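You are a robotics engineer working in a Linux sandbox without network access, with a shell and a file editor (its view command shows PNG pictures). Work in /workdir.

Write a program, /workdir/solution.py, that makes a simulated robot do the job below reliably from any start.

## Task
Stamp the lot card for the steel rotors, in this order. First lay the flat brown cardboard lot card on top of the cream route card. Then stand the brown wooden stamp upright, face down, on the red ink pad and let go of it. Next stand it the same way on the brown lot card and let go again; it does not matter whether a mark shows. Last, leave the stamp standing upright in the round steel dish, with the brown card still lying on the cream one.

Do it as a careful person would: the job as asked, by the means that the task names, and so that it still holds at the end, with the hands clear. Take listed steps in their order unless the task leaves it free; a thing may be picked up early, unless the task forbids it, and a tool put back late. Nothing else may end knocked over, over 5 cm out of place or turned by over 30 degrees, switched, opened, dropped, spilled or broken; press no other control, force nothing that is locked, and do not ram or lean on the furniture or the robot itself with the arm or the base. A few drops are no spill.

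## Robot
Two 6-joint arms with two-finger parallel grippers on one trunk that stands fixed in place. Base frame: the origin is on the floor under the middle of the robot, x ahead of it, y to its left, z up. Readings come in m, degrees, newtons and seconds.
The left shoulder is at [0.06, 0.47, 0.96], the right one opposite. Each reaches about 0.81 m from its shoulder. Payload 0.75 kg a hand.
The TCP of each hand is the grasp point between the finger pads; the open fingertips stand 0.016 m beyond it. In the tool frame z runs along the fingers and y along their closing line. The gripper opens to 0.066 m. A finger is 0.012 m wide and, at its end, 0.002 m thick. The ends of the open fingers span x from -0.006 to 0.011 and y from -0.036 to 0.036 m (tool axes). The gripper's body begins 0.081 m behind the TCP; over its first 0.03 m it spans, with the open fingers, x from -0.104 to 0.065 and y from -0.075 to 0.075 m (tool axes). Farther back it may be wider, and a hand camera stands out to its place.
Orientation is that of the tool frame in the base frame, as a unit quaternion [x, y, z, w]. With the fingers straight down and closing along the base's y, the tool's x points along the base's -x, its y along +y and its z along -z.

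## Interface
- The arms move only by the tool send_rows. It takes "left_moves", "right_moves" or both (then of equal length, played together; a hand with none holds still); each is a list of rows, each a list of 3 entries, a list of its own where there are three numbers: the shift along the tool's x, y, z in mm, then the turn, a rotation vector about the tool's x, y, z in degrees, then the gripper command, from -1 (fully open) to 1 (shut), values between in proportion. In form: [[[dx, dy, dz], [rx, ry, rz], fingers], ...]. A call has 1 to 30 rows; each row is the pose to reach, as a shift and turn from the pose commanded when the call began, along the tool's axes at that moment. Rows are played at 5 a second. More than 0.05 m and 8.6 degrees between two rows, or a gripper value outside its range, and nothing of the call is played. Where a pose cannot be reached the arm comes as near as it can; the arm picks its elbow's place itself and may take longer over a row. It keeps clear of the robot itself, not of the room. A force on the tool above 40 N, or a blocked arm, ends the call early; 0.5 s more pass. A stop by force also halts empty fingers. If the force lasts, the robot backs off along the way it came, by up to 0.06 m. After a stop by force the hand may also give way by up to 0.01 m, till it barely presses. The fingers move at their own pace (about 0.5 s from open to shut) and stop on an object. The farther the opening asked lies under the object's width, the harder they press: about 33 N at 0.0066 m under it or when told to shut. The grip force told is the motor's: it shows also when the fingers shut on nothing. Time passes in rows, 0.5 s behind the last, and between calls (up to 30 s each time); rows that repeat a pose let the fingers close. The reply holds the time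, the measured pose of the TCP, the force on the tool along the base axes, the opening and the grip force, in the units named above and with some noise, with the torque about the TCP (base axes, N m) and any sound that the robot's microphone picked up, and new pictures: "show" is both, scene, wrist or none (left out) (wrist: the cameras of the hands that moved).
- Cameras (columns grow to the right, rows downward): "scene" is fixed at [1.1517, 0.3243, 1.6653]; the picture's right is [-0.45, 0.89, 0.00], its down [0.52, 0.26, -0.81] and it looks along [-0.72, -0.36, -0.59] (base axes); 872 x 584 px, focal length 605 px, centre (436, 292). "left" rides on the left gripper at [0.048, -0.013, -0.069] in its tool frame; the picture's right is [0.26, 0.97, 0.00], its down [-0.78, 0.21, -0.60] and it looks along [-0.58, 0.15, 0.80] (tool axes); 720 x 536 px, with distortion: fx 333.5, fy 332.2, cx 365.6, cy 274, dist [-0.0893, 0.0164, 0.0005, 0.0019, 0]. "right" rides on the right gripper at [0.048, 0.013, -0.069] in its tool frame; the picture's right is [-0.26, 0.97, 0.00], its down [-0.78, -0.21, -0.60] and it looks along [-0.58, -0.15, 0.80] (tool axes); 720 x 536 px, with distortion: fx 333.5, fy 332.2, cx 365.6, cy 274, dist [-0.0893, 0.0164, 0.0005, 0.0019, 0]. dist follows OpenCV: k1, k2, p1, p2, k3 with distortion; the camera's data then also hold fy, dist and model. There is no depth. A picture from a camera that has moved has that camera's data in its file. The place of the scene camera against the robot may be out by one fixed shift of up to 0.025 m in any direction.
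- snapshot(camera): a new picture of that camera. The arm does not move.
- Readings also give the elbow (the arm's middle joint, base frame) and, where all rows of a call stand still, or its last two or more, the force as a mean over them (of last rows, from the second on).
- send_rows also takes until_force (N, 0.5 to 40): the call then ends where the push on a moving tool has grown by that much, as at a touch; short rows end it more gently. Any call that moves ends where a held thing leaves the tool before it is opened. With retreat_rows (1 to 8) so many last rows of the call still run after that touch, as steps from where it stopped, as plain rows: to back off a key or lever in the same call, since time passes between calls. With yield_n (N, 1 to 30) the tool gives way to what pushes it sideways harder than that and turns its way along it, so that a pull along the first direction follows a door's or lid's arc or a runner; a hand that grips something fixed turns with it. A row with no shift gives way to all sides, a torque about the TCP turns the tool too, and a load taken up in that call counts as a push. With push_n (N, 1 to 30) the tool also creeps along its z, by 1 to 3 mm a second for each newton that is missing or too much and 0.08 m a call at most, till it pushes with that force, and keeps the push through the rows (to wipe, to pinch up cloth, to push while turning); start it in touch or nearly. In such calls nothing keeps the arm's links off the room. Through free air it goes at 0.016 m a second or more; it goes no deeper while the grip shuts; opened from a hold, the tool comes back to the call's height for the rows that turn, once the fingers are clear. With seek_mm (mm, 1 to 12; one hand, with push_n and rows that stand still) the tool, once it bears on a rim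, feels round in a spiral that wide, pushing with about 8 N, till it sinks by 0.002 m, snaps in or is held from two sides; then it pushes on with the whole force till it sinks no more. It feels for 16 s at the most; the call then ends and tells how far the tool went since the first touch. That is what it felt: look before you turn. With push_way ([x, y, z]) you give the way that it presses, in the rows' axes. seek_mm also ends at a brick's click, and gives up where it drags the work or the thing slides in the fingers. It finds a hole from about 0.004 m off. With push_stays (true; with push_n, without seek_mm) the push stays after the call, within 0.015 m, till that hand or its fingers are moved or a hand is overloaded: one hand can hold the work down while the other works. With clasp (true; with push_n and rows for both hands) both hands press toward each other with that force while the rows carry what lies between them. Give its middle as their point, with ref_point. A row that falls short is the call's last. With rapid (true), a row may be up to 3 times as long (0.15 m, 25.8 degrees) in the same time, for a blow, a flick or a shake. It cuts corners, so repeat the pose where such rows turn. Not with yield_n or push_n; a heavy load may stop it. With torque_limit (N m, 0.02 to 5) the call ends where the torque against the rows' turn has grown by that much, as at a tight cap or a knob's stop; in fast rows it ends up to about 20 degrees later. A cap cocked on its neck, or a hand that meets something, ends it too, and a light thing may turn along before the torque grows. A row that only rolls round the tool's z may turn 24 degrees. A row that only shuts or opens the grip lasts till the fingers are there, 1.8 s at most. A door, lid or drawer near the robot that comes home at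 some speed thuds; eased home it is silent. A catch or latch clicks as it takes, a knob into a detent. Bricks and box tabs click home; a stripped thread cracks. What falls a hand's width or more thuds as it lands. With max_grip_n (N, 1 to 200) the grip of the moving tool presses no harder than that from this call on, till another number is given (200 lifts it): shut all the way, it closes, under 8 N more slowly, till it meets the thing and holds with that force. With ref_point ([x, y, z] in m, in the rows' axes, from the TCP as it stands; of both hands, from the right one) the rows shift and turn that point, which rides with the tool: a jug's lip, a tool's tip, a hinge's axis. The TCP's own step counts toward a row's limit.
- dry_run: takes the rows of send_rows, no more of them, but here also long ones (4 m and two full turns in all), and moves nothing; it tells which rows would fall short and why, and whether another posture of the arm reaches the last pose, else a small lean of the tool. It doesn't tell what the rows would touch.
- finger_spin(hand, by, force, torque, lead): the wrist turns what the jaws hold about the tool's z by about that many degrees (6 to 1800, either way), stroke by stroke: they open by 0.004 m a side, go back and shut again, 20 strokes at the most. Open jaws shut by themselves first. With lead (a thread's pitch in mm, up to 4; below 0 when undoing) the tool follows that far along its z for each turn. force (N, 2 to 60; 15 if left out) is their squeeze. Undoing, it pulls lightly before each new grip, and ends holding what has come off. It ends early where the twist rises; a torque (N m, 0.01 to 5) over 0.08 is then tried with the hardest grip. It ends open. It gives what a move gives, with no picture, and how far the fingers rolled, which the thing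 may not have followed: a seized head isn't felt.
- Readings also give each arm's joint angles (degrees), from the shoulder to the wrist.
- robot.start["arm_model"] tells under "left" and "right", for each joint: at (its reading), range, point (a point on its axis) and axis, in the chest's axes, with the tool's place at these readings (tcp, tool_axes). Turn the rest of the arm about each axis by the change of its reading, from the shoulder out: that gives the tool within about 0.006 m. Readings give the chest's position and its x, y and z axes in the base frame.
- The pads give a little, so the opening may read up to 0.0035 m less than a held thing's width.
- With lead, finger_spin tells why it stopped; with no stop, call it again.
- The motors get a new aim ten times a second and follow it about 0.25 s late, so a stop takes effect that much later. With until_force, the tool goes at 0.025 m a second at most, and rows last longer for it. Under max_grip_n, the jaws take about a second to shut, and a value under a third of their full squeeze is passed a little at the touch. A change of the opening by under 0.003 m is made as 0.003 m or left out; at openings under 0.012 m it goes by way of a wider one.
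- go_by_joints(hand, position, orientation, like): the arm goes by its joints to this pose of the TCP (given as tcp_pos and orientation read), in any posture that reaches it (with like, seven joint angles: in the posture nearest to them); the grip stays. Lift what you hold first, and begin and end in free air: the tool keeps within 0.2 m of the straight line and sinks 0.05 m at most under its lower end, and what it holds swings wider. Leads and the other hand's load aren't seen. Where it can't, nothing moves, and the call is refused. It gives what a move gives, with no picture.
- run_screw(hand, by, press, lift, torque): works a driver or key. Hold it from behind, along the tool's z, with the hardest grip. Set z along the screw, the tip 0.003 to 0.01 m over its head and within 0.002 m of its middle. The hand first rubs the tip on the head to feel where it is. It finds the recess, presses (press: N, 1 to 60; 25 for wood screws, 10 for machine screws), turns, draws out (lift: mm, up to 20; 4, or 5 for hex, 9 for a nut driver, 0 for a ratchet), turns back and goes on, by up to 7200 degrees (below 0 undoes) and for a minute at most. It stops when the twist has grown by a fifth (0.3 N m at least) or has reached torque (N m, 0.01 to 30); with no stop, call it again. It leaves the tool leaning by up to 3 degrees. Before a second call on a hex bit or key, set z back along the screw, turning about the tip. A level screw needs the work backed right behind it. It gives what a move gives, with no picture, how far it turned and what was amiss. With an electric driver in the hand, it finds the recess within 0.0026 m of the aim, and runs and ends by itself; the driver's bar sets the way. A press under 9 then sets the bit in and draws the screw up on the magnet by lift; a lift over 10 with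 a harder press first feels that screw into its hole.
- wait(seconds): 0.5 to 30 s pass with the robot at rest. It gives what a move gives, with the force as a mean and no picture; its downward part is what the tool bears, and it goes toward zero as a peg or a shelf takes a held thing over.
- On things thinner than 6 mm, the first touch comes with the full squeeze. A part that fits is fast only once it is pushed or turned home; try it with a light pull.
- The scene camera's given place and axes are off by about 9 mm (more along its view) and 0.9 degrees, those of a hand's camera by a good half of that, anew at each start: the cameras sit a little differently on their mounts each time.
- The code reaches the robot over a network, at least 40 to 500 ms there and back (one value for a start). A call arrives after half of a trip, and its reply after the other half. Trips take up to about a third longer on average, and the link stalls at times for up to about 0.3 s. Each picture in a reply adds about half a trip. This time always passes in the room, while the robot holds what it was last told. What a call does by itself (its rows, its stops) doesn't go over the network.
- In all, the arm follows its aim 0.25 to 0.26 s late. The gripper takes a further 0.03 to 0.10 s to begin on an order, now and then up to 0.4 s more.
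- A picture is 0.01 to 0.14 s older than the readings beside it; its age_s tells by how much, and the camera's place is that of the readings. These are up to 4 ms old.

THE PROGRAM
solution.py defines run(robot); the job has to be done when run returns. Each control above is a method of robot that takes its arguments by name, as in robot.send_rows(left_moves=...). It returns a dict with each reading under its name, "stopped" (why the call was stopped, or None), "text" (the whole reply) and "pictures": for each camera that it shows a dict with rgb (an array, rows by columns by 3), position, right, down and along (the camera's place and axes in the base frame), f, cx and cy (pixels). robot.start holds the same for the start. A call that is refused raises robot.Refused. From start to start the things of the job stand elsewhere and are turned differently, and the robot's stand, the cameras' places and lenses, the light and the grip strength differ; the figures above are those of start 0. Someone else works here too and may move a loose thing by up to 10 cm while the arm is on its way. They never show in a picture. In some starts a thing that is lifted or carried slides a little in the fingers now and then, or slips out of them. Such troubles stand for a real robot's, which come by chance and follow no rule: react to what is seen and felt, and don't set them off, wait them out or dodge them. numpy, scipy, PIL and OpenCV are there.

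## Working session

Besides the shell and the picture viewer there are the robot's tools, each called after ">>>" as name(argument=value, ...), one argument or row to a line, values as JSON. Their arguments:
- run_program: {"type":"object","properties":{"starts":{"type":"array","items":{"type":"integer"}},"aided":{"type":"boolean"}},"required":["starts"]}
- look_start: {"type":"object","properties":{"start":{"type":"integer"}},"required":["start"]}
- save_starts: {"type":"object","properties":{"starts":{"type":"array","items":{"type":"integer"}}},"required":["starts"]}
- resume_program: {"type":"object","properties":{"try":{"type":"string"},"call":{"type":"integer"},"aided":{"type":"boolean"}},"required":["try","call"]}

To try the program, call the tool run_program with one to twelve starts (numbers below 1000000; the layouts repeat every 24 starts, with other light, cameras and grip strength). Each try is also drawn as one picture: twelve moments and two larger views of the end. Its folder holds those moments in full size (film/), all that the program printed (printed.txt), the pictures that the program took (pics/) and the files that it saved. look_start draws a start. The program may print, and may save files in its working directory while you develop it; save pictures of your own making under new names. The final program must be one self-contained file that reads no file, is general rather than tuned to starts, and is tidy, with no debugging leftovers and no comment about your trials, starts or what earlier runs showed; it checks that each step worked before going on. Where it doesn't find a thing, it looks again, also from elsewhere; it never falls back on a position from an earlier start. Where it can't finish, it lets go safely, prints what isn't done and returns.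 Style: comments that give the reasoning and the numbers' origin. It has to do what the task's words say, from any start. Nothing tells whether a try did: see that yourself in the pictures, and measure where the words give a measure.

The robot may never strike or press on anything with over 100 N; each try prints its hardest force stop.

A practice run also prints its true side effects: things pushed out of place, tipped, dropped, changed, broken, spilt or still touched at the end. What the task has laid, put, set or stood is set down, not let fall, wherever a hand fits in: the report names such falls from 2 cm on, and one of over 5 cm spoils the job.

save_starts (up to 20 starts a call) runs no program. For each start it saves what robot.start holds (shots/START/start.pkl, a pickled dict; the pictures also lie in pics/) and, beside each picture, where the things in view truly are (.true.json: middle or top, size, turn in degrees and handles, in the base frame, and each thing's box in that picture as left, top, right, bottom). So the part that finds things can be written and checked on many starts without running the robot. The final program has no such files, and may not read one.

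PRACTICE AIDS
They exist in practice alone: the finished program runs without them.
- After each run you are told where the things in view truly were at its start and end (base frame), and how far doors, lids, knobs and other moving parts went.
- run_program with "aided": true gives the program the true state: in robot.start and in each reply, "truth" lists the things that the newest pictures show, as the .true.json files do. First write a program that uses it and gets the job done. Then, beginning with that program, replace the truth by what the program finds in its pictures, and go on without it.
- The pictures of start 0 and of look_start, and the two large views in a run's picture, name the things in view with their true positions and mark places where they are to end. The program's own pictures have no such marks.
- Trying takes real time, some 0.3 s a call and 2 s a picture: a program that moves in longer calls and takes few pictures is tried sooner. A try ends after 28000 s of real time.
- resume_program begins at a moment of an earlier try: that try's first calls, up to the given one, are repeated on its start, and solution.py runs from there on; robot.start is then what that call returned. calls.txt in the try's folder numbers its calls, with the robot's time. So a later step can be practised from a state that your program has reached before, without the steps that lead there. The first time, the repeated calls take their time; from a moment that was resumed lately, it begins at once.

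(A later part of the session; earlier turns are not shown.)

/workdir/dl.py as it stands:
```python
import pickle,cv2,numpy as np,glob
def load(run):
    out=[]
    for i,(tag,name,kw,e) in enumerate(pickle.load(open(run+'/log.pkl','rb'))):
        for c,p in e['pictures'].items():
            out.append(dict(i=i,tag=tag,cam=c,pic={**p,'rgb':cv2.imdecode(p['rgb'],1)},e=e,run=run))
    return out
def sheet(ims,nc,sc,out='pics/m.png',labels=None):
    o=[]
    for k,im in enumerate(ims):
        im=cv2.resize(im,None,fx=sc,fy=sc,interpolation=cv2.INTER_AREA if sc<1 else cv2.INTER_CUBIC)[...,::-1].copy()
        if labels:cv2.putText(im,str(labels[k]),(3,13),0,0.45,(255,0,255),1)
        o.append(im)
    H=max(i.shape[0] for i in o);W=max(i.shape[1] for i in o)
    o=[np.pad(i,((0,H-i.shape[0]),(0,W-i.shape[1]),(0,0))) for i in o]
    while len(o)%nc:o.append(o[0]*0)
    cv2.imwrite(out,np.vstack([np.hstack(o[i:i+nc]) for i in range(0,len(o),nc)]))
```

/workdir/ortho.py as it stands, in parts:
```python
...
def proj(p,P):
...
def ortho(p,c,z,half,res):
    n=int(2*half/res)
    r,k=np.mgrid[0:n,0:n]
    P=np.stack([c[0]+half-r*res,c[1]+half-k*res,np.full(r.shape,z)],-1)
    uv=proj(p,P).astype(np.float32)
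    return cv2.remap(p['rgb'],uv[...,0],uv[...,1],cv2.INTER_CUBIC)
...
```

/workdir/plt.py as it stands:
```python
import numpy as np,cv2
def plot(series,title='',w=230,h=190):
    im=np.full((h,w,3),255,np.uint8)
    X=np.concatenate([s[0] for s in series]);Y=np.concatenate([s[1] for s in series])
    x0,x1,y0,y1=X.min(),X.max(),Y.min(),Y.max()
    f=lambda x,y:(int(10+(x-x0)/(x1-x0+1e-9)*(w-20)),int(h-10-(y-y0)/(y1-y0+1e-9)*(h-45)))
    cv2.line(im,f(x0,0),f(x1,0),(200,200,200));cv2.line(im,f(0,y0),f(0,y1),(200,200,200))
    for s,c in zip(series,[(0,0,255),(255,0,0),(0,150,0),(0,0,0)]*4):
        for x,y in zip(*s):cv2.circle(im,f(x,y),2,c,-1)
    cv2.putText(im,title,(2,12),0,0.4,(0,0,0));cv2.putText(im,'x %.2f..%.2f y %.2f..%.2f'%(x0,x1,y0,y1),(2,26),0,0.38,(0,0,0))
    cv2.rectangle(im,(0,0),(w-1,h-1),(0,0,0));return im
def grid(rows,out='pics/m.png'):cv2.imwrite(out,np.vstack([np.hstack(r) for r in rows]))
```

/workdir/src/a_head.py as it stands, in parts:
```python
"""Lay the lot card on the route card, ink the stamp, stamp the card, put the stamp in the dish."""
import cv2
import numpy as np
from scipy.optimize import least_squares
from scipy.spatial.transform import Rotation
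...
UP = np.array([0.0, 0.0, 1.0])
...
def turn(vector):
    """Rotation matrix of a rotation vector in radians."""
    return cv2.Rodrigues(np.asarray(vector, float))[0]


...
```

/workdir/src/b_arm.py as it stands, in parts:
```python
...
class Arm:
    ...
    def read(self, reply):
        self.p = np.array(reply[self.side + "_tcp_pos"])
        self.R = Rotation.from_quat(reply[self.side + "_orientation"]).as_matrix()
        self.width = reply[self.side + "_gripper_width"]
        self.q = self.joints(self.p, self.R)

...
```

View /workdir/pics/m.png

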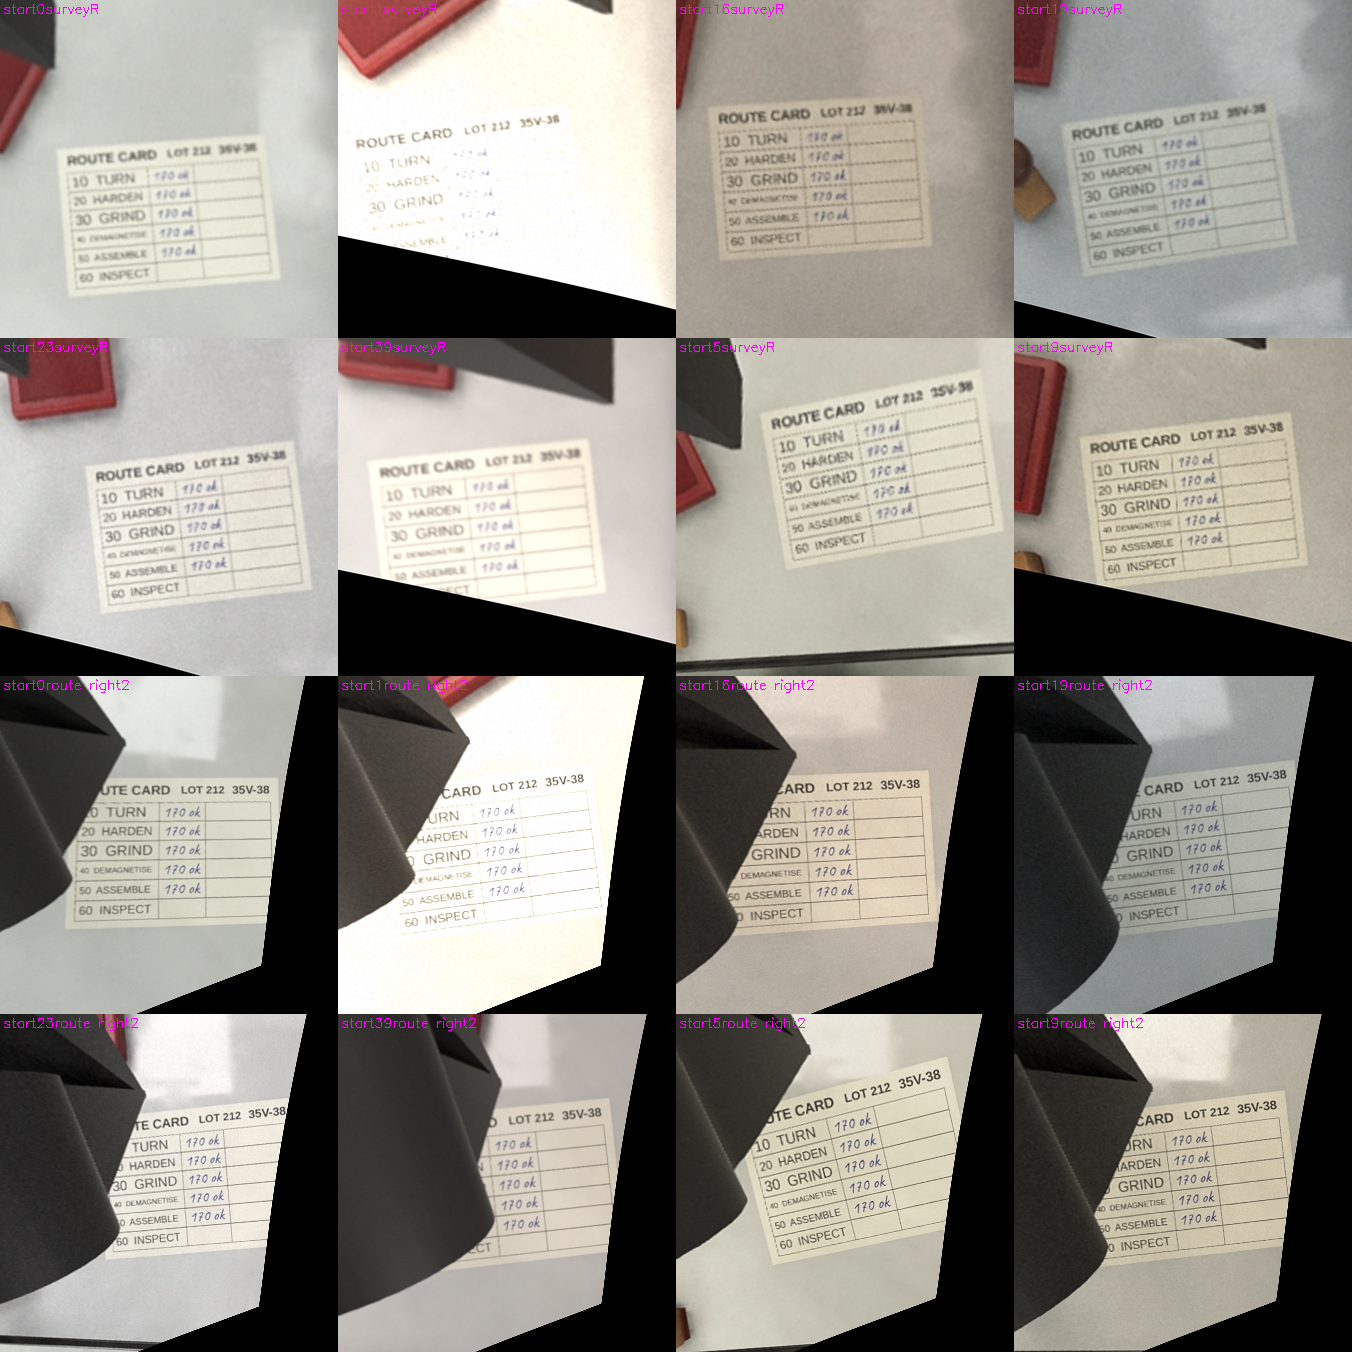

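```bash
cd /workdir; python - <<'EOF'
from dl import *
from ortho import ortho,proj
ims=[];lab=[]
def crop(d,P,h):
    u=proj(d['pic'],np.array(P)).astype(int);im=np.pad(d['pic']['rgb'],((h,h),(h,h),(0,0)))
    return cv2.resize(im[max(u[1],0):max(u[1],0)+2*h,u[0]:u[0]+2*h],(440,440),interpolation=cv2.INTER_CUBIC)
D={(d['run'][14:],d['tag']):d for r in sorted(glob.glob('runs/013*')) for d in load(r)}
for s in ['1','16','19']:
    d=D[s,'stamp0.03'];ims.append(crop(d,d['e']['T']['inspection stamp']['centre'],110))
im=cv2.imread('runs/010_start1/pics/044_right.png')[...,::-1];ims.append(cv2.resize(im[400:536,440:576],(440,440),interpolation=cv2.INTER_CUBIC))
d=D['9','ink pad'];ims.append(crop(d,d['e']['T']['ink pad']['centre'],120))
d=D['23','dish'];ims.append(crop(d,d['e']['T']['dish']['top'],140))
d=D['1','dish'];ims.append(crop(d,d['e']['T']['dish']['top'],140))
d=D['19','dish'];ims.append(crop(d,d['e']['T']['dish']['top'],140))
d=D['9','card1'];ims.append(ortho(d['pic'],d['e']['T']['lot card']['centre'],1.021,0.11,0.0005))
sheet(ims,3,1)
print([v for k,v in D['23','dish']['e']['T'].items() if 'dish' in k])
EOF
```

```text
[{'name': 'dish', 'top': [0.472, 0.124, 0.814], 'size': [0.094, 0.094], 'yaw': 17.0}, {'name': 'steel parts dish', 'centre': [0.472, 0.124, 0.821], 'size': [0.15, 0.146, 0.042], 'yaw': 17.0, 'tilt': 0, 'foot_top_z': [0.8, 0.842]}]
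```

View /workdir/pics/m.png

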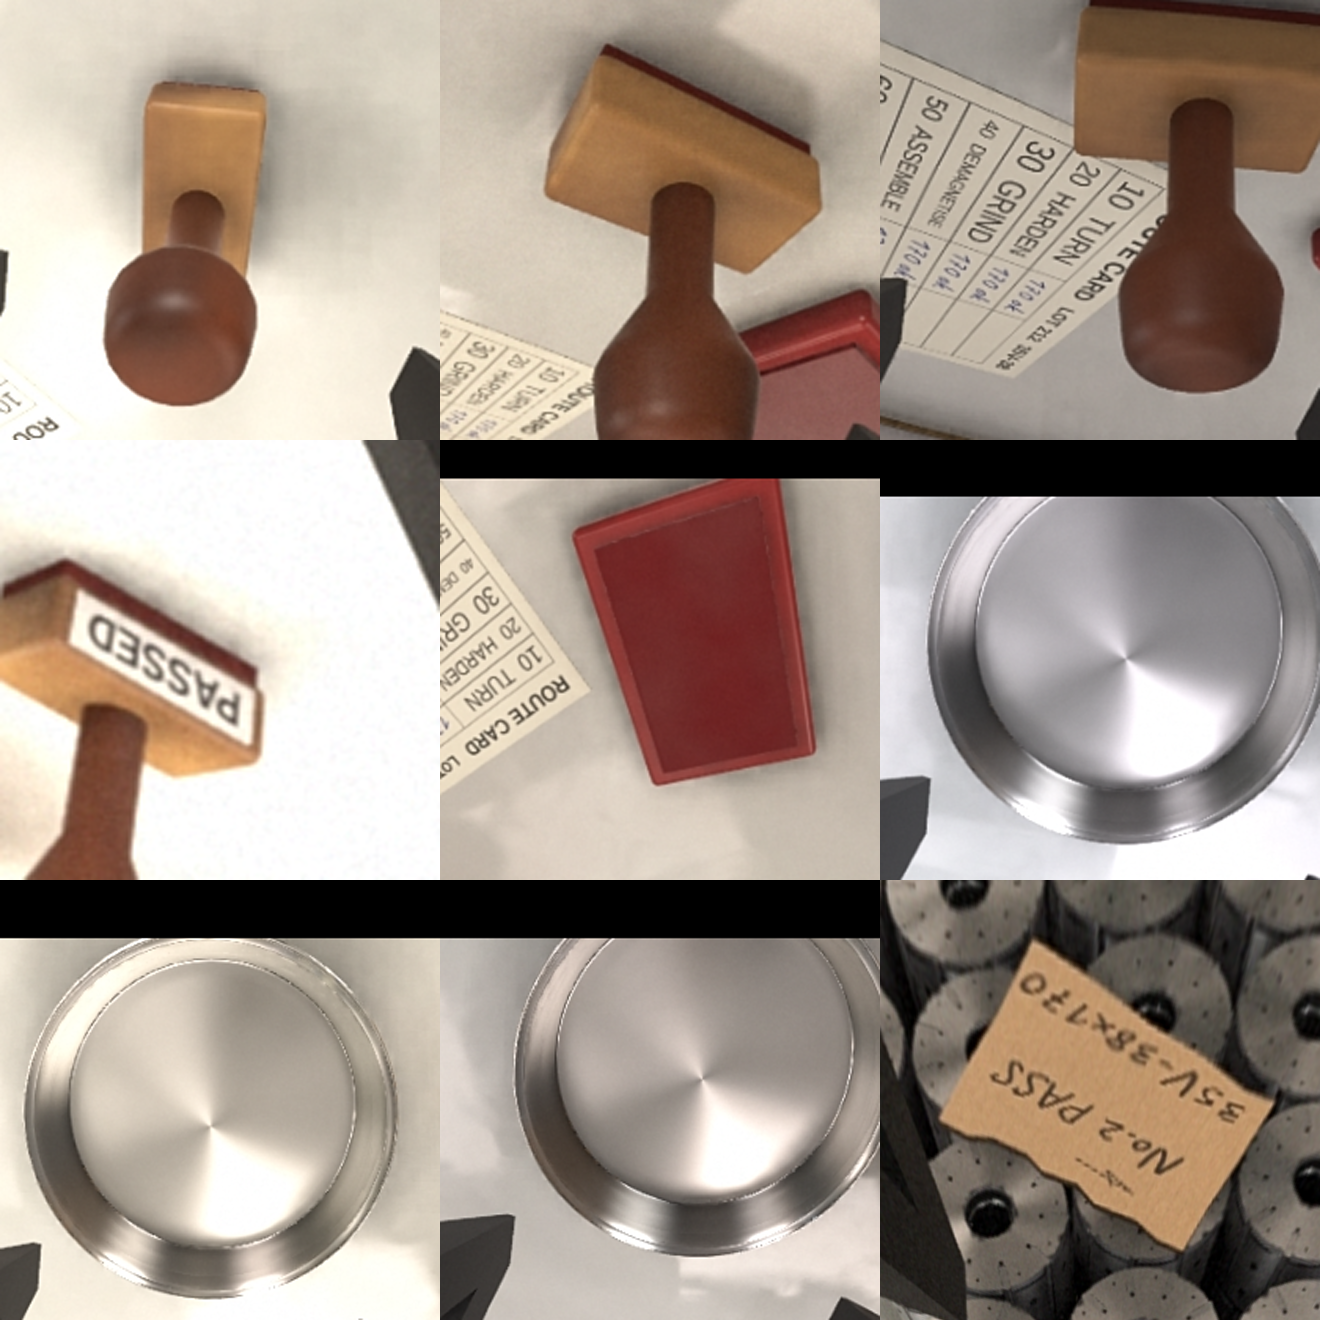

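```bash
cd /workdir; cat > col.py <<'EOF'
from dl import *
from ortho import proj,truth
import plt
def chroma(rgb):
    L=np.log(cv2.GaussianBlur(rgb.astype(np.float32),(0,0),1.0)+4)
    c=np.stack([L[...,0]-L[...,1],L[...,1]-L[...,2]],-1)
    ok=(rgb.max(2)<250)&(rgb.max(2)>40);v=c[ok][::20];m=np.zeros(2)
    for r in (0.3,0.15,0.08):m=np.median(v[np.linalg.norm(v-m,axis=1)<r],0)
    return c-m,m,L.max(2)
S={k:[] for k in ['pad','knob','card','block','box']};M=[]
def add(k,c,L,u,rad,sel):
    y,x=np.mgrid[:c.shape[0],:c.shape[1]];m=(np.hypot(x-u[0],y-u[1])<rad)&sel&(L>3.6)
    if m.sum()>60:
        v=c[m];i=np.random.default_rng(0).choice(len(v),25);S[k].append(np.c_[v[i],np.exp(L[m][i])])
for r in sorted(glob.glob('runs/01[23]*')):
  for d in load(r):
    p=d['pic'];c,m,L=chroma(p['rgb']);M.append(m);T=d['e']['T'];sat=cv2.erode((c.sum(2)>0.25).astype(np.uint8),np.ones((5,5)))>0
    if d['tag']=='ink pad':add('pad',c,L,proj(p,np.array(T['ink pad']['centre'])),50,sat)
    if d['tag']=='stamp0.03':
        P=np.array(T['inspection stamp']['centre']);add('knob',c,L,proj(p,P+[0,0,0.028]),25,sat);add('block',c,L,proj(p,P+[0,0,-0.035]),30,sat)
    if d['tag'] in('card1','card2'):add('card',c,L,proj(p,np.array(T['lot card']['centre'])),35,sat)
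    if d['tag']=='rotorsA' and 'open carton' in T:add('box',c,L,proj(p,np.array(T['open carton']['centre'])),90,sat)
print(np.min(M,0),np.max(M,0))
S={k:np.vstack(v) for k,v in S.items()}
for k,v in S.items():print(k,np.percentile(v,[2,25,50,75,98],axis=0).round(2).T.tolist())
z=(np.zeros(1),np.zeros(1))
plt.grid([[plt.plot([(S[k][:,0],S[k][:,1]) for k in ks]+[z],str(ks),600,500) for ks in (['pad','knob','card'],['block','box','card'])]])
EOF
python col.py
```

```text
[-0.0343008  -0.02523255] [0.08001685 0.12649202]
pad [[0.6, 0.79, 0.86, 0.93, 1.04], [-0.09, -0.05, -0.04, -0.02, 0.01], [82.73, 107.17, 114.86, 126.68, 154.11]]
knob [[0.3, 0.39, 0.43, 0.48, 0.53], [0.09, 0.15, 0.18, 0.23, 0.32], [62.5, 86.6, 97.22, 112.75, 128.06]]
card [[0.03, 0.19, 0.2, 0.21, 0.22], [0.2, 0.22, 0.23, 0.25, 0.27], [132.7, 182.12, 200.66, 231.04, 258.15]]
block [[0.24, 0.27, 0.28, 0.3, 0.6], [0.25, 0.31, 0.33, 0.37, 0.42], [82.35, 119.11, 138.4, 155.74, 189.0]]
box [[0.21, 0.25, 0.27, 0.29, 0.33], [0.3, 0.39, 0.4, 0.41, 0.45], [83.19, 113.28, 129.9, 146.39, 191.76]]
```

View /workdir/pics/m.png

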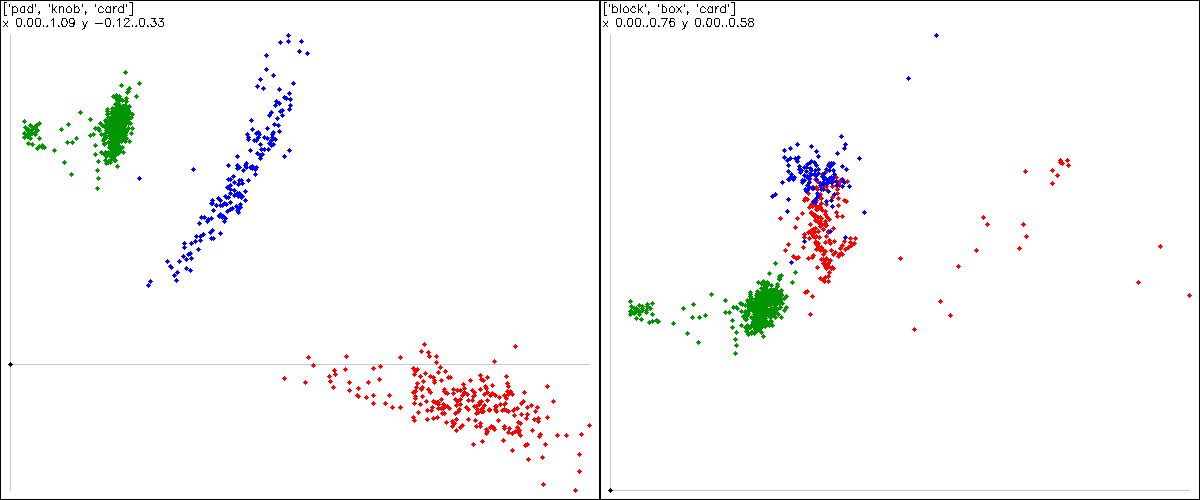

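```bash
cd /workdir; cat > src/c_view.py <<'EOF'
# ---------------------------------------------------------------------------------- pictures

def box(x, y, z):
    """Corners of a box given by its three spans."""
    return np.array([[a, b, c] for a in x for b in y for c in z], float)


def ring(radius, z, n=24):
    angle = np.arange(n) * 2 * np.pi / n
    return np.stack([radius * np.cos(angle), radius * np.sin(angle), np.full(n, z)], 1)


def disc(radius):
    return cv2.getStructuringElement(cv2.MORPH_ELLIPSE, (2 * radius + 1, 2 * radius + 1))


def grow(mask, radius):
    """Widen a mask by so many pixels, or narrow it if they are below 0."""
    change = cv2.dilate if radius > 0 else cv2.erode
    return change(mask.astype(np.uint8), disc(abs(int(radius)))) > 0


def sample(image, pixels):
    """Bilinear values of an image at (column, row) points."""
    return map_coordinates(image, [pixels[..., 1], pixels[..., 0]], order=1, mode="nearest")


def edge_distance(mask):
    """Distance in pixels from the border of a mask, below 0 inside it."""
    inside = cv2.distanceTransform(mask.astype(np.uint8), cv2.DIST_L2, 5)
    outside = cv2.distanceTransform((~mask).astype(np.uint8), cv2.DIST_L2, 5)
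    return cv2.GaussianBlur(np.where(mask, 0.5 - inside, outside - 0.5).clip(-200, 200), (0, 0), 1)


class View:
    """A picture freed of distortion and colour cast, with the place of its camera."""

    def __init__(self, picture, tcp=None):
        rgb = np.asarray(picture["rgb"], np.uint8)
        K = np.array([[picture["f"], 0, picture["cx"]],
                      [0, picture.get("fy", picture["f"]), picture["cy"]], [0, 0, 1.0]])
        border = 50         # room for what the barrel distortion had pulled into the picture
        self.K = K + [[0, 0, border], [0, 0, border], [0, 0, 0]]
        size = (rgb.shape[1] + 2 * border, rgb.shape[0] + 2 * border)
        u, v = cv2.initUndistortRectifyMap(K, np.array(picture.get("dist", [0.0] * 5), float),
                                           None, self.K, size, cv2.CV_32FC1)
        self.rgb = cv2.remap(rgb, u, v, cv2.INTER_CUBIC, borderMode=cv2.BORDER_REPLICATE)
        self.hidden = (u < 1) | (v < 1) | (u > rgb.shape[1] - 2) | (v > rgb.shape[0] - 2)
        self.origin = np.array(picture["position"], float)
        self.axes = np.array([picture["right"], picture["down"], picture["along"]], float).T
        self.tcp = self.origin if tcp is None else tcp

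        # Colour as log(red / green) and log(green / blue), which the brightness leaves alone.
        # Table, steel and fingers are grey and fill most of any picture, so they give the cast.
        smooth = cv2.GaussianBlur(self.rgb.astype(np.float32), (0, 0), 1.0)
        self.bright = smooth.max(2)
        colour = -np.diff(np.log(smooth + 4), axis=2)
        greys, cast = colour[(self.bright > 40) & (self.bright < 250)][::20], np.zeros(2)
        for within in (0.3, 0.15, 0.08):
            near = greys[np.linalg.norm(greys - cast, axis=1) < within]
            cast = np.median(near, 0) if len(near) else cast
        self.red, self.yellow = np.moveaxis(colour - cast, 2, 0)
        self.hue = np.degrees(np.arctan2(self.yellow, self.red))
        self.strength = np.hypot(self.red, self.yellow) * (self.bright > 25)

    def depths(self, points):
        return (points - self.origin) @ self.axes[:, 2]

    def pixels(self, points):
        local = (points - self.origin) @ self.axes
        return (local[..., :2] / np.maximum(local[..., 2:], 1e-3) * np.diag(self.K)[:2]
                + self.K[:2, 2])

    def on_level(self, pixel, z):
        """Where the ray of a pixel meets the height z, or None."""
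        ray = self.axes @ np.linalg.solve(self.K, [pixel[0], pixel[1], 1.0])
        return self.origin + ray * (z - self.origin[2]) / ray[2] if ray[2] < -0.05 else None

    def shows(self, points):
        """Which of the points lie in the picture and are not hidden by the hand."""
        pixels = self.pixels(points)
        return (self.depths(points) > 0.01) & (map_coordinates(
            self.hidden, [pixels[..., 1], pixels[..., 0]], order=0, cval=True) == 0)

    def outlines(self, parts):
        """The outline of each part: a flat polygon as it is, a solid by its convex hull."""
        return [part if np.linalg.matrix_rank(part - part[0], 1e-6) < 3 else
                part[cv2.convexHull(self.pixels(part).astype(np.float32), returnPoints=False)[:, 0]]
                for part in parts]

    def draw(self, parts):
        mask = np.zeros(self.hidden.shape, np.uint8)
        for outline in self.outlines(parts):
            corners = np.round(16 * self.pixels(outline).clip(-1e4, 1e4)).astype(np.int32)
            cv2.fillPoly(mask, [corners], 1, shift=4)
        return mask > 0

    def contour(self, parts):
        """Points 3 pixels apart on the parts' common silhouette, where it can be seen."""
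        points = []
        for outline in self.outlines(parts):
            closed = np.vstack([outline, outline[:1]])
            pixels = self.pixels(closed).clip(-2e3, 2e3)
            length = np.r_[0, np.cumsum(np.linalg.norm(np.diff(pixels, axis=0), axis=1))]
            steps = np.arange(0, length[-1], 3.0)
            points.append(np.stack([np.interp(steps, length, c) for c in closed.T], 1))
        points = np.vstack(points)
        inner = grow(self.draw(parts), -2).astype(np.float32)
        return points[self.shows(points) & (sample(inner, self.pixels(points)) < 0.5)]


EOF
sed -i 's/^from scipy.optimize/from scipy.ndimage import binary_fill_holes, map_coordinates\nfrom scipy.optimize/' src/a_head.py
cat > S.py <<'EOF'
import glob
for f in sorted(glob.glob('/workdir/src/*.py')):exec(compile(open(f).read(),f,'exec'))
from dl import *
np.set_printoptions(precision=4,suppress=True,linewidth=170)
def epose(e,h):return np.array(e[h+'_tcp_pos']),Rotation.from_quat(e[h+'_orientation']).as_matrix()
EOF
cat > fing.py <<'EOF'
from S import *
def fingers(w,m,t=0.04):
    x0,x1,b0,b1,a,th,e=m
    return [np.vstack([box([-x0,x1],[s*(w/2+e),s*(w/2+th)],[0.016]),box([-x0-b0*t,x1+b1*t],[s*(w/2+e),s*(w/2+th+a*t)],[0.016-t])]) for s in(-1,1)]
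items=[]
for r in sorted(glob.glob('runs/01[23]*')):
    D=load(r)
    for h in('left','right'):
        ds=[d for d in D if d['cam']==h and d['e'][h+'_gripper_width']>0.065 and d['tag'] in('surveyA','surveyB','stamp0.11','dish','surveyR','start','rotorsA')]
        vs=[View(d['pic']) for d in ds];p,R=epose(ds[0]['e'],h);v=vs[0]
        v.origin=R.T@(v.origin-p);v.axes=R.T@v.axes
        b=np.max([x.bright/np.percentile(x.bright,90) for x in vs],0)
        items.append((r,h,v,edge_distance(b<0.62),b,v.origin.copy()))
print(items[0][2].origin,items[1][2].origin,items[0][2].axes)
m=np.array([0.005,0.005,0.2,0.2,0.43,0.002,0]);sh=np.zeros((len(items),3))
def cont(v,m,t):
    c=v.contour(fingers(0.066,m,0.05));return c[c[:,2]>0.016-t]
for it in range(5):
    for k,(r,h,v,E,b,o) in enumerate(items):
        for rep in range(2):
            v.origin=o+sh[k];c=cont(v,m,0.022);v.origin=o
            sh[k]=least_squares(lambda s:np.r_[sample(E,v.pixels(c-s)),s/0.01],sh[k],x_scale=0.003,diff_step=None,loss='soft_l1').x
    # finger shape with the mounts held, their mean taken as zero
    print(it,'mean',sh[::2].mean(0)*1000,sh[1::2].mean(0)*1000,'sd',sh.std(0)*1000)
    def res(z):
        out=[]
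        for k,(r,h,v,E,b,o) in enumerate(items):
            for f,f0 in zip(fingers(0.066,z[:7],0.022),fingers(0.066,m,0.022)):
                v.origin=o+sh[k];i=cv2.convexHull(v.pixels(f0).astype(np.float32),returnPoints=False)[:,0]
                for a,bb in zip(i,np.roll(i,1)):
                    if a>=4 and bb>=4:continue
                    n=12 if (a>=4 or bb>=4) else 4
                    out.append(sample(E,v.pixels(f[a]+np.linspace(0.05,0.95,n)[:,None]*(f[bb]-f[a])-z[7+3*k:10+3*k])))
                v.origin=o
        S_=sh+z[7:].reshape(-1,3)
        return np.concatenate(out+[S_.ravel()/0.003*3])
    z=least_squares(res,np.r_[m,np.zeros(3*len(items))],x_scale=np.r_[.002,.002,.1,.1,.1,.002,.002,[.003]*3*len(items)],loss='soft_l1',max_nfev=6)
    m=z.x[:7];sh+=z.x[7:].reshape(-1,3);print(m,np.median(np.abs(z.fun)))
ims=[]
for k,(r,h,v,E,b,o) in enumerate(items[:12]):
    v.origin=o+sh[k];im=cv2.cvtColor((b.clip(0,1)*255).astype(np.uint8),cv2.COLOR_GRAY2RGB)
    for u in v.pixels(cont(v,m,0.045)):cv2.circle(im,tuple(u.round().astype(int)),1,(255,0,0),-1)
    ims.append(im[170:500,100:740])
sheet(ims,3,0.72);print((sh*1000).round(1).T)
EOF
python fing.py
```

```text
[ 0.0475 -0.0128 -0.0696] [ 0.0473  0.0119 -0.0695] [[ 0.2548 -0.7756 -0.5774]
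 [ 0.967   0.2041  0.1527]
 [-0.0007 -0.5973  0.8021]]
0 mean [-0.8729 -0.0542 -2.1152] [-1.9669  2.2397  1.2663] sd [3.9686 3.8855 6.4527]
[ 0.0033  0.0062  0.1743  0.2199  0.3585  0.003  -0.0003] 0.6248489916324615
1 mean [ 0.4733  0.0516 -1.5529] [-0.6077  2.1238  1.7901] sd [3.946  3.8256 6.3902]
[ 0.0033  0.0063  0.1711  0.2212  0.3507  0.0032 -0.0002] 0.633714884519577
2 mean [ 0.6195  0.0196 -1.7746] [-0.4623  2.1637  1.5641] sd [3.953  3.8416 6.4027]
[ 0.0034  0.0061  0.1724  0.2237  0.3445  0.0032 -0.0003] 0.637019693851471
3 mean [ 0.4306  0.0422 -1.6329] [-0.6482  2.1357  1.6987] sd [3.9466 3.829  6.3941]
[ 0.0031  0.0064  0.1745  0.2238  0.3435  0.0032 -0.0003] 0.6261709928512573
4 mean [ 0.744   0.0268 -1.7216] [-0.3404  2.1509  1.6179] sd [3.9518 3.8368 6.3888]
[ 0.0034  0.0062  0.1741  0.2126  0.377   0.003  -0.0003] 0.601771742105484
[[ 3.  -1.8  0.1  4.2 -6.5  1.5  5.5  0.1  3.6  0.5 -1.4 -3.9 -6.  -3.   6.2  5.   3.4 -6.6 -2.9 -1.7]
 [ 5.5  7.  -0.2 -2.9 -0.3  3.6 -0.1  2.1 -0.3 -1.4 -3.9 -1.6 -1.3 -1.  -4.1 10.4  0.9  6.8  4.  -1.3]
 [-6.6 -1.3  3.  -0.6 -1.1 -3.7 -7.2 -1.9 -2.2 -0.1 -7.2  1.6  7.  -6.2 -1.2 21.4 -4.6  6.   3.2  0.7]]
```

View /workdir/pics/m.png

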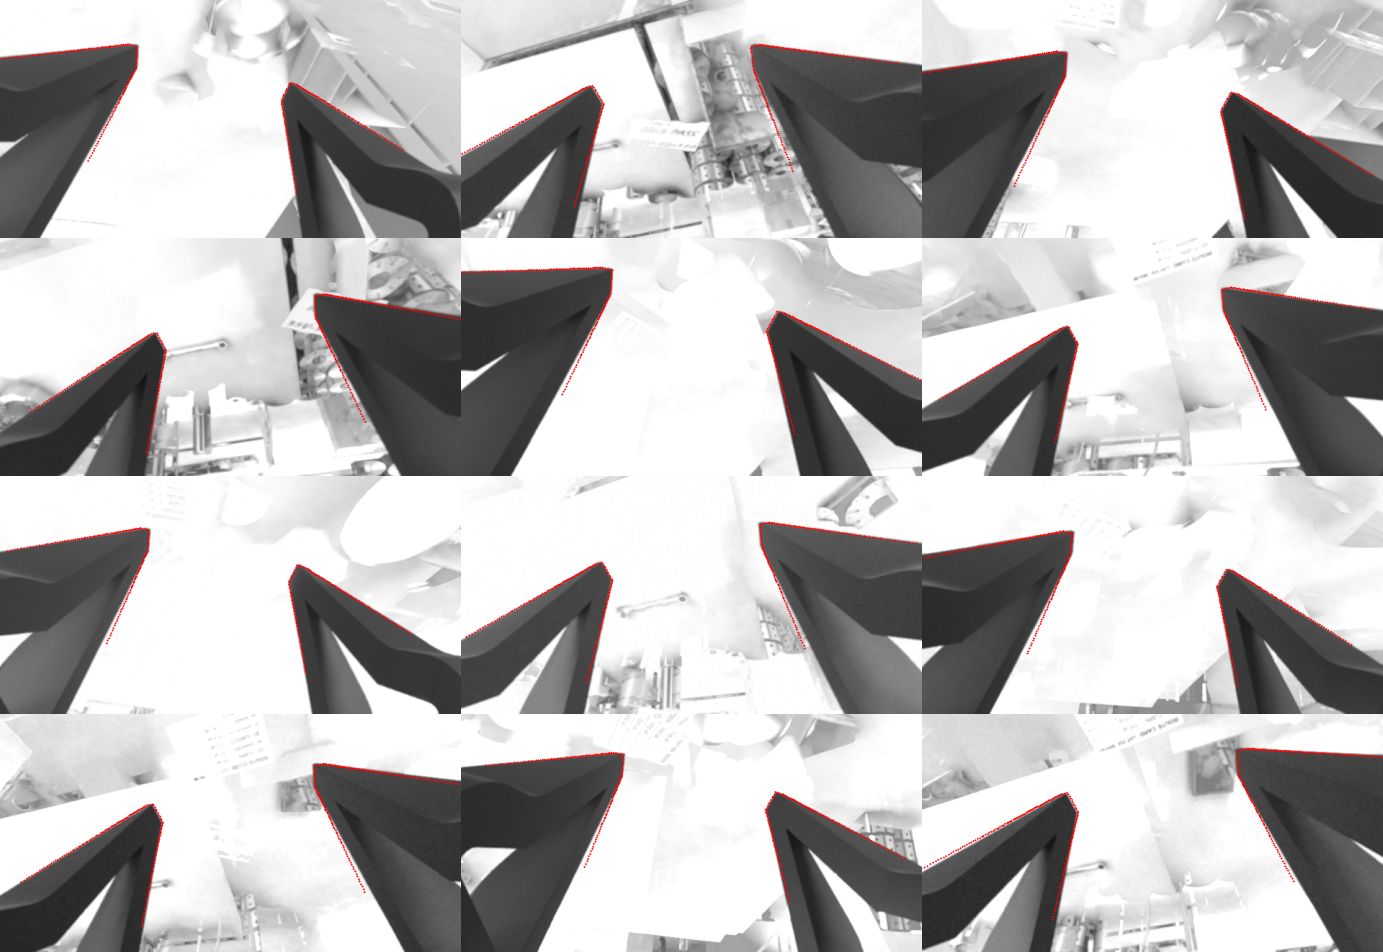

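```bash
cd /workdir; python - <<'EOF'
s=open('src/c_view.py').read()
s=s.replace('''    def depths(self, points):''','''    def corrected(self, tilt, rise):
        """The same picture from a hand that is truly tilted about its TCP and higher."""
        view, lean = copy.copy(self), turn([tilt[0], tilt[1], 0])
        view.origin = self.tcp + lean @ (self.origin - self.tcp) + rise * UP
        view.tcp, view.axes = self.tcp + rise * UP, lean @ self.axes
        return view

    def depths(self, points):''')
s=s.replace('''    def outlines(self, parts):''','''    def plan(self, image, level):
        """An image of this view laid out on a level grid; also where the grid can be seen."""
        pixels = self.pixels(level).astype(np.float32)
        return cv2.remap(image.astype(np.float32), pixels, None, cv2.INTER_LINEAR), self.shows(level)

    def outlines(self, parts):''')
s+='''def finger_shapes(opening, length):
    """Both fingers from their tips back, in tool axes; the wedge was fitted to their pictures."""
    return [np.vstack([box([-0.0034, 0.0062], side * (opening / 2 + np.array([0, 0.003])), [0.016]),
                       box([-0.0034 - 0.174 * length, 0.0062 + 0.213 * length],
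                           side * (opening / 2 + np.array([0, 0.003 + 0.377 * length])),
                           [0.016 - length])]) for side in (-1, 1)]


class Eye:
    """The camera of one hand."""

    def __init__(self, arm):
        self.arm = arm
        self.mount = np.zeros(3)    # true less given place of the camera, in tool axes
        self.brightest = None

    def look(self, held=()):
        """A new view, with the fingers and what they hold (parts in tool axes) marked as hidden."""
        return self.view(self.arm.robot.snapshot(camera=self.arm.side), held)

    def view(self, reply, held=()):
        arm = self.arm
        view = View(reply["pictures"][arm.side], arm.p)
        view.origin = view.origin + arm.R @ self.mount
        knuckles = [box([-0.024, 0.027], side * (arm.width / 2 + np.array([0, 0.04])),
                        [-0.075, -0.04]) for side in (-1, 1)]
        parts = finger_shapes(arm.width, 0.075) + knuckles + list(held)
        view.hidden = view.hidden | grow(view.draw([arm.p + part @ arm.R.T for part in parts]), 7)
        return view

    def calibrate(self, view):
        """Find the camera's place on its mount from the open fingertips in a new view.

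        What has stayed dark in all such views so far is finger, whatever lay behind it."""
        arm, light = self.arm, view.bright / np.percentile(view.bright, 90)
        self.brightest = light if self.brightest is None else np.maximum(self.brightest, light)
        edge = edge_distance(self.brightest < 0.62)
        points = view.contour([arm.p + part @ arm.R.T for part in finger_shapes(arm.width, 0.05)],
                              anywhere=True)
        points = points[(points - arm.p) @ arm.R[:, 2] > -0.006]

        def misfit(mount):
            return sample(edge, view.pixels(points - ((mount - self.mount) @ arm.R.T)[..., None, :]))

        steps = np.arange(-0.012, 0.0121, 0.002)    # three times the mounts' scatter
        tries = np.stack(np.meshgrid(steps, steps, steps), -1).reshape(-1, 3)
        first = tries[np.minimum(np.abs(misfit(tries)), 10).mean(1).argmin()]
        best = least_squares(misfit, first, x_scale=0.003, loss="cauchy")
        if np.median(np.abs(best.fun)) < 1.5:
            self.mount = best.x


'''
s=s.replace('def contour(self, parts):','def contour(self, parts, anywhere=False):').replace("return points[self.shows(points) & (sample(inner, self.pixels(points)) < 0.5)]","return points[(self.shows(points) | anywhere) & (sample(inner, self.pixels(points)) < 0.5)]")
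open('src/c_view.py','w').write(s)
s=open('src/a_head.py').read().replace('import cv2\n','import copy\nfrom collections import namedtuple\n\nimport cv2\n')
open('src/a_head.py','w').write(s)
EOF
cat >> S.py <<'EOF'
class FA:
    def __init__(s,h):s.side=h
    def set(s,e):s.p,s.R=epose(e,s.side);s.width=e[s.side+'_gripper_width']
def views(run,caltags=('start','surveyA','surveyB','surveyR','rotorsA')):
    D=load(run);eyes={h:Eye(FA(h)) for h in('left','right')}
    for d in D:
        if d['cam']=='scene':d['v']=View(d['pic']);continue
        y=eyes[d['cam']];y.arm.set(d['e']);r={'pictures':{d['cam']:d['pic']}}
        if d['tag'] in caltags:y.calibrate(y.view(r))
        d['v']=y.view(r);d['mount']=y.mount;d['R']=y.arm.R
    return D
def tpos(d,n):
    t=d['e']['T'][n];return np.array(t.get('centre',t.get('top'))),t['yaw']
def over(v,pts=None,hid=True):
    im=v.rgb.copy()
    if hid:im[v.hidden&~grow(v.hidden,-2)]=(0,255,255)
    if pts is not None:
        for u in v.pixels(pts):cv2.circle(im,tuple(u.round().astype(int)),1,(0,255,0),-1)
    return im
EOF
python - <<'EOF'
from S import *
ims=[]
for r in sorted(glob.glob('runs/013*')):
    D=views(r);print(r,[(d['tag'],(d['mount']*1000).round(1).tolist()) for d in D if d['tag'] in('surveyA','surveyB','surveyR','rotorsA')])
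    if r[-2:] in('t5','39'):ims+=[over(d['v']) for d in D if d['tag'] in('surveyB','card2','route right2')]
sheet(ims,3,0.55)
EOF
```

```text
runs/013_start0 [('surveyA', [-6.1, 0.9, -2.4]), ('surveyB', [-5.9, -0.2, -2.9]), ('surveyR', [2.3, 3.1, -4.3]), ('rotorsA', [2.4, 4.2, -4.3])]
runs/013_start1 [('surveyA', [5.9, 0.0, -8.1]), ('surveyB', [5.9, -0.1, -8.1]), ('surveyR', [0.3, 1.6, -2.8]), ('rotorsA', [0.8, 2.5, -3.0])]
runs/013_start16 [('surveyA', [3.8, -0.6, -4.9]), ('surveyB', [4.7, -0.0, -3.3]), ('surveyR', [0.7, -2.0, -0.3]), ('rotorsA', [1.3, -1.2, -0.1])]
runs/013_start19 [('surveyA', [-1.3, -3.3, -8.6]), ('surveyB', [-0.9, -3.7, -8.5]), ('surveyR', [-3.6, -2.5, 0.5]), ('rotorsA', [-3.2, -1.1, 0.2])]
runs/013_start23 [('surveyA', [-5.4, -0.7, 5.3]), ('surveyB', [-5.2, -1.0, 5.4]), ('surveyR', [-2.6, -1.8, -6.9]), ('rotorsA', [-2.4, -0.3, -7.1])]
runs/013_start39 [('surveyA', [6.0, -4.7, -2.0]), ('surveyB', [7.1, -4.0, -3.1]), ('surveyR', [-10.3, 1.8, -3.6]), ('rotorsA', [-9.9, 3.4, -2.7])]
runs/013_start5 [('surveyA', [0.0, 0.0, 0.0]), ('surveyB', [4.5, 1.4, -6.1]), ('surveyR', [-6.4, 6.4, 5.2]), ('rotorsA', [-5.9, 7.0, 5.6])]
runs/013_start9 [('surveyA', [-2.6, 4.5, 2.9]), ('surveyB', [-2.3, 4.3, 2.2]), ('surveyR', [-1.7, -1.9, -0.2]), ('rotorsA', [-1.2, -0.4, 0.0])]
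```

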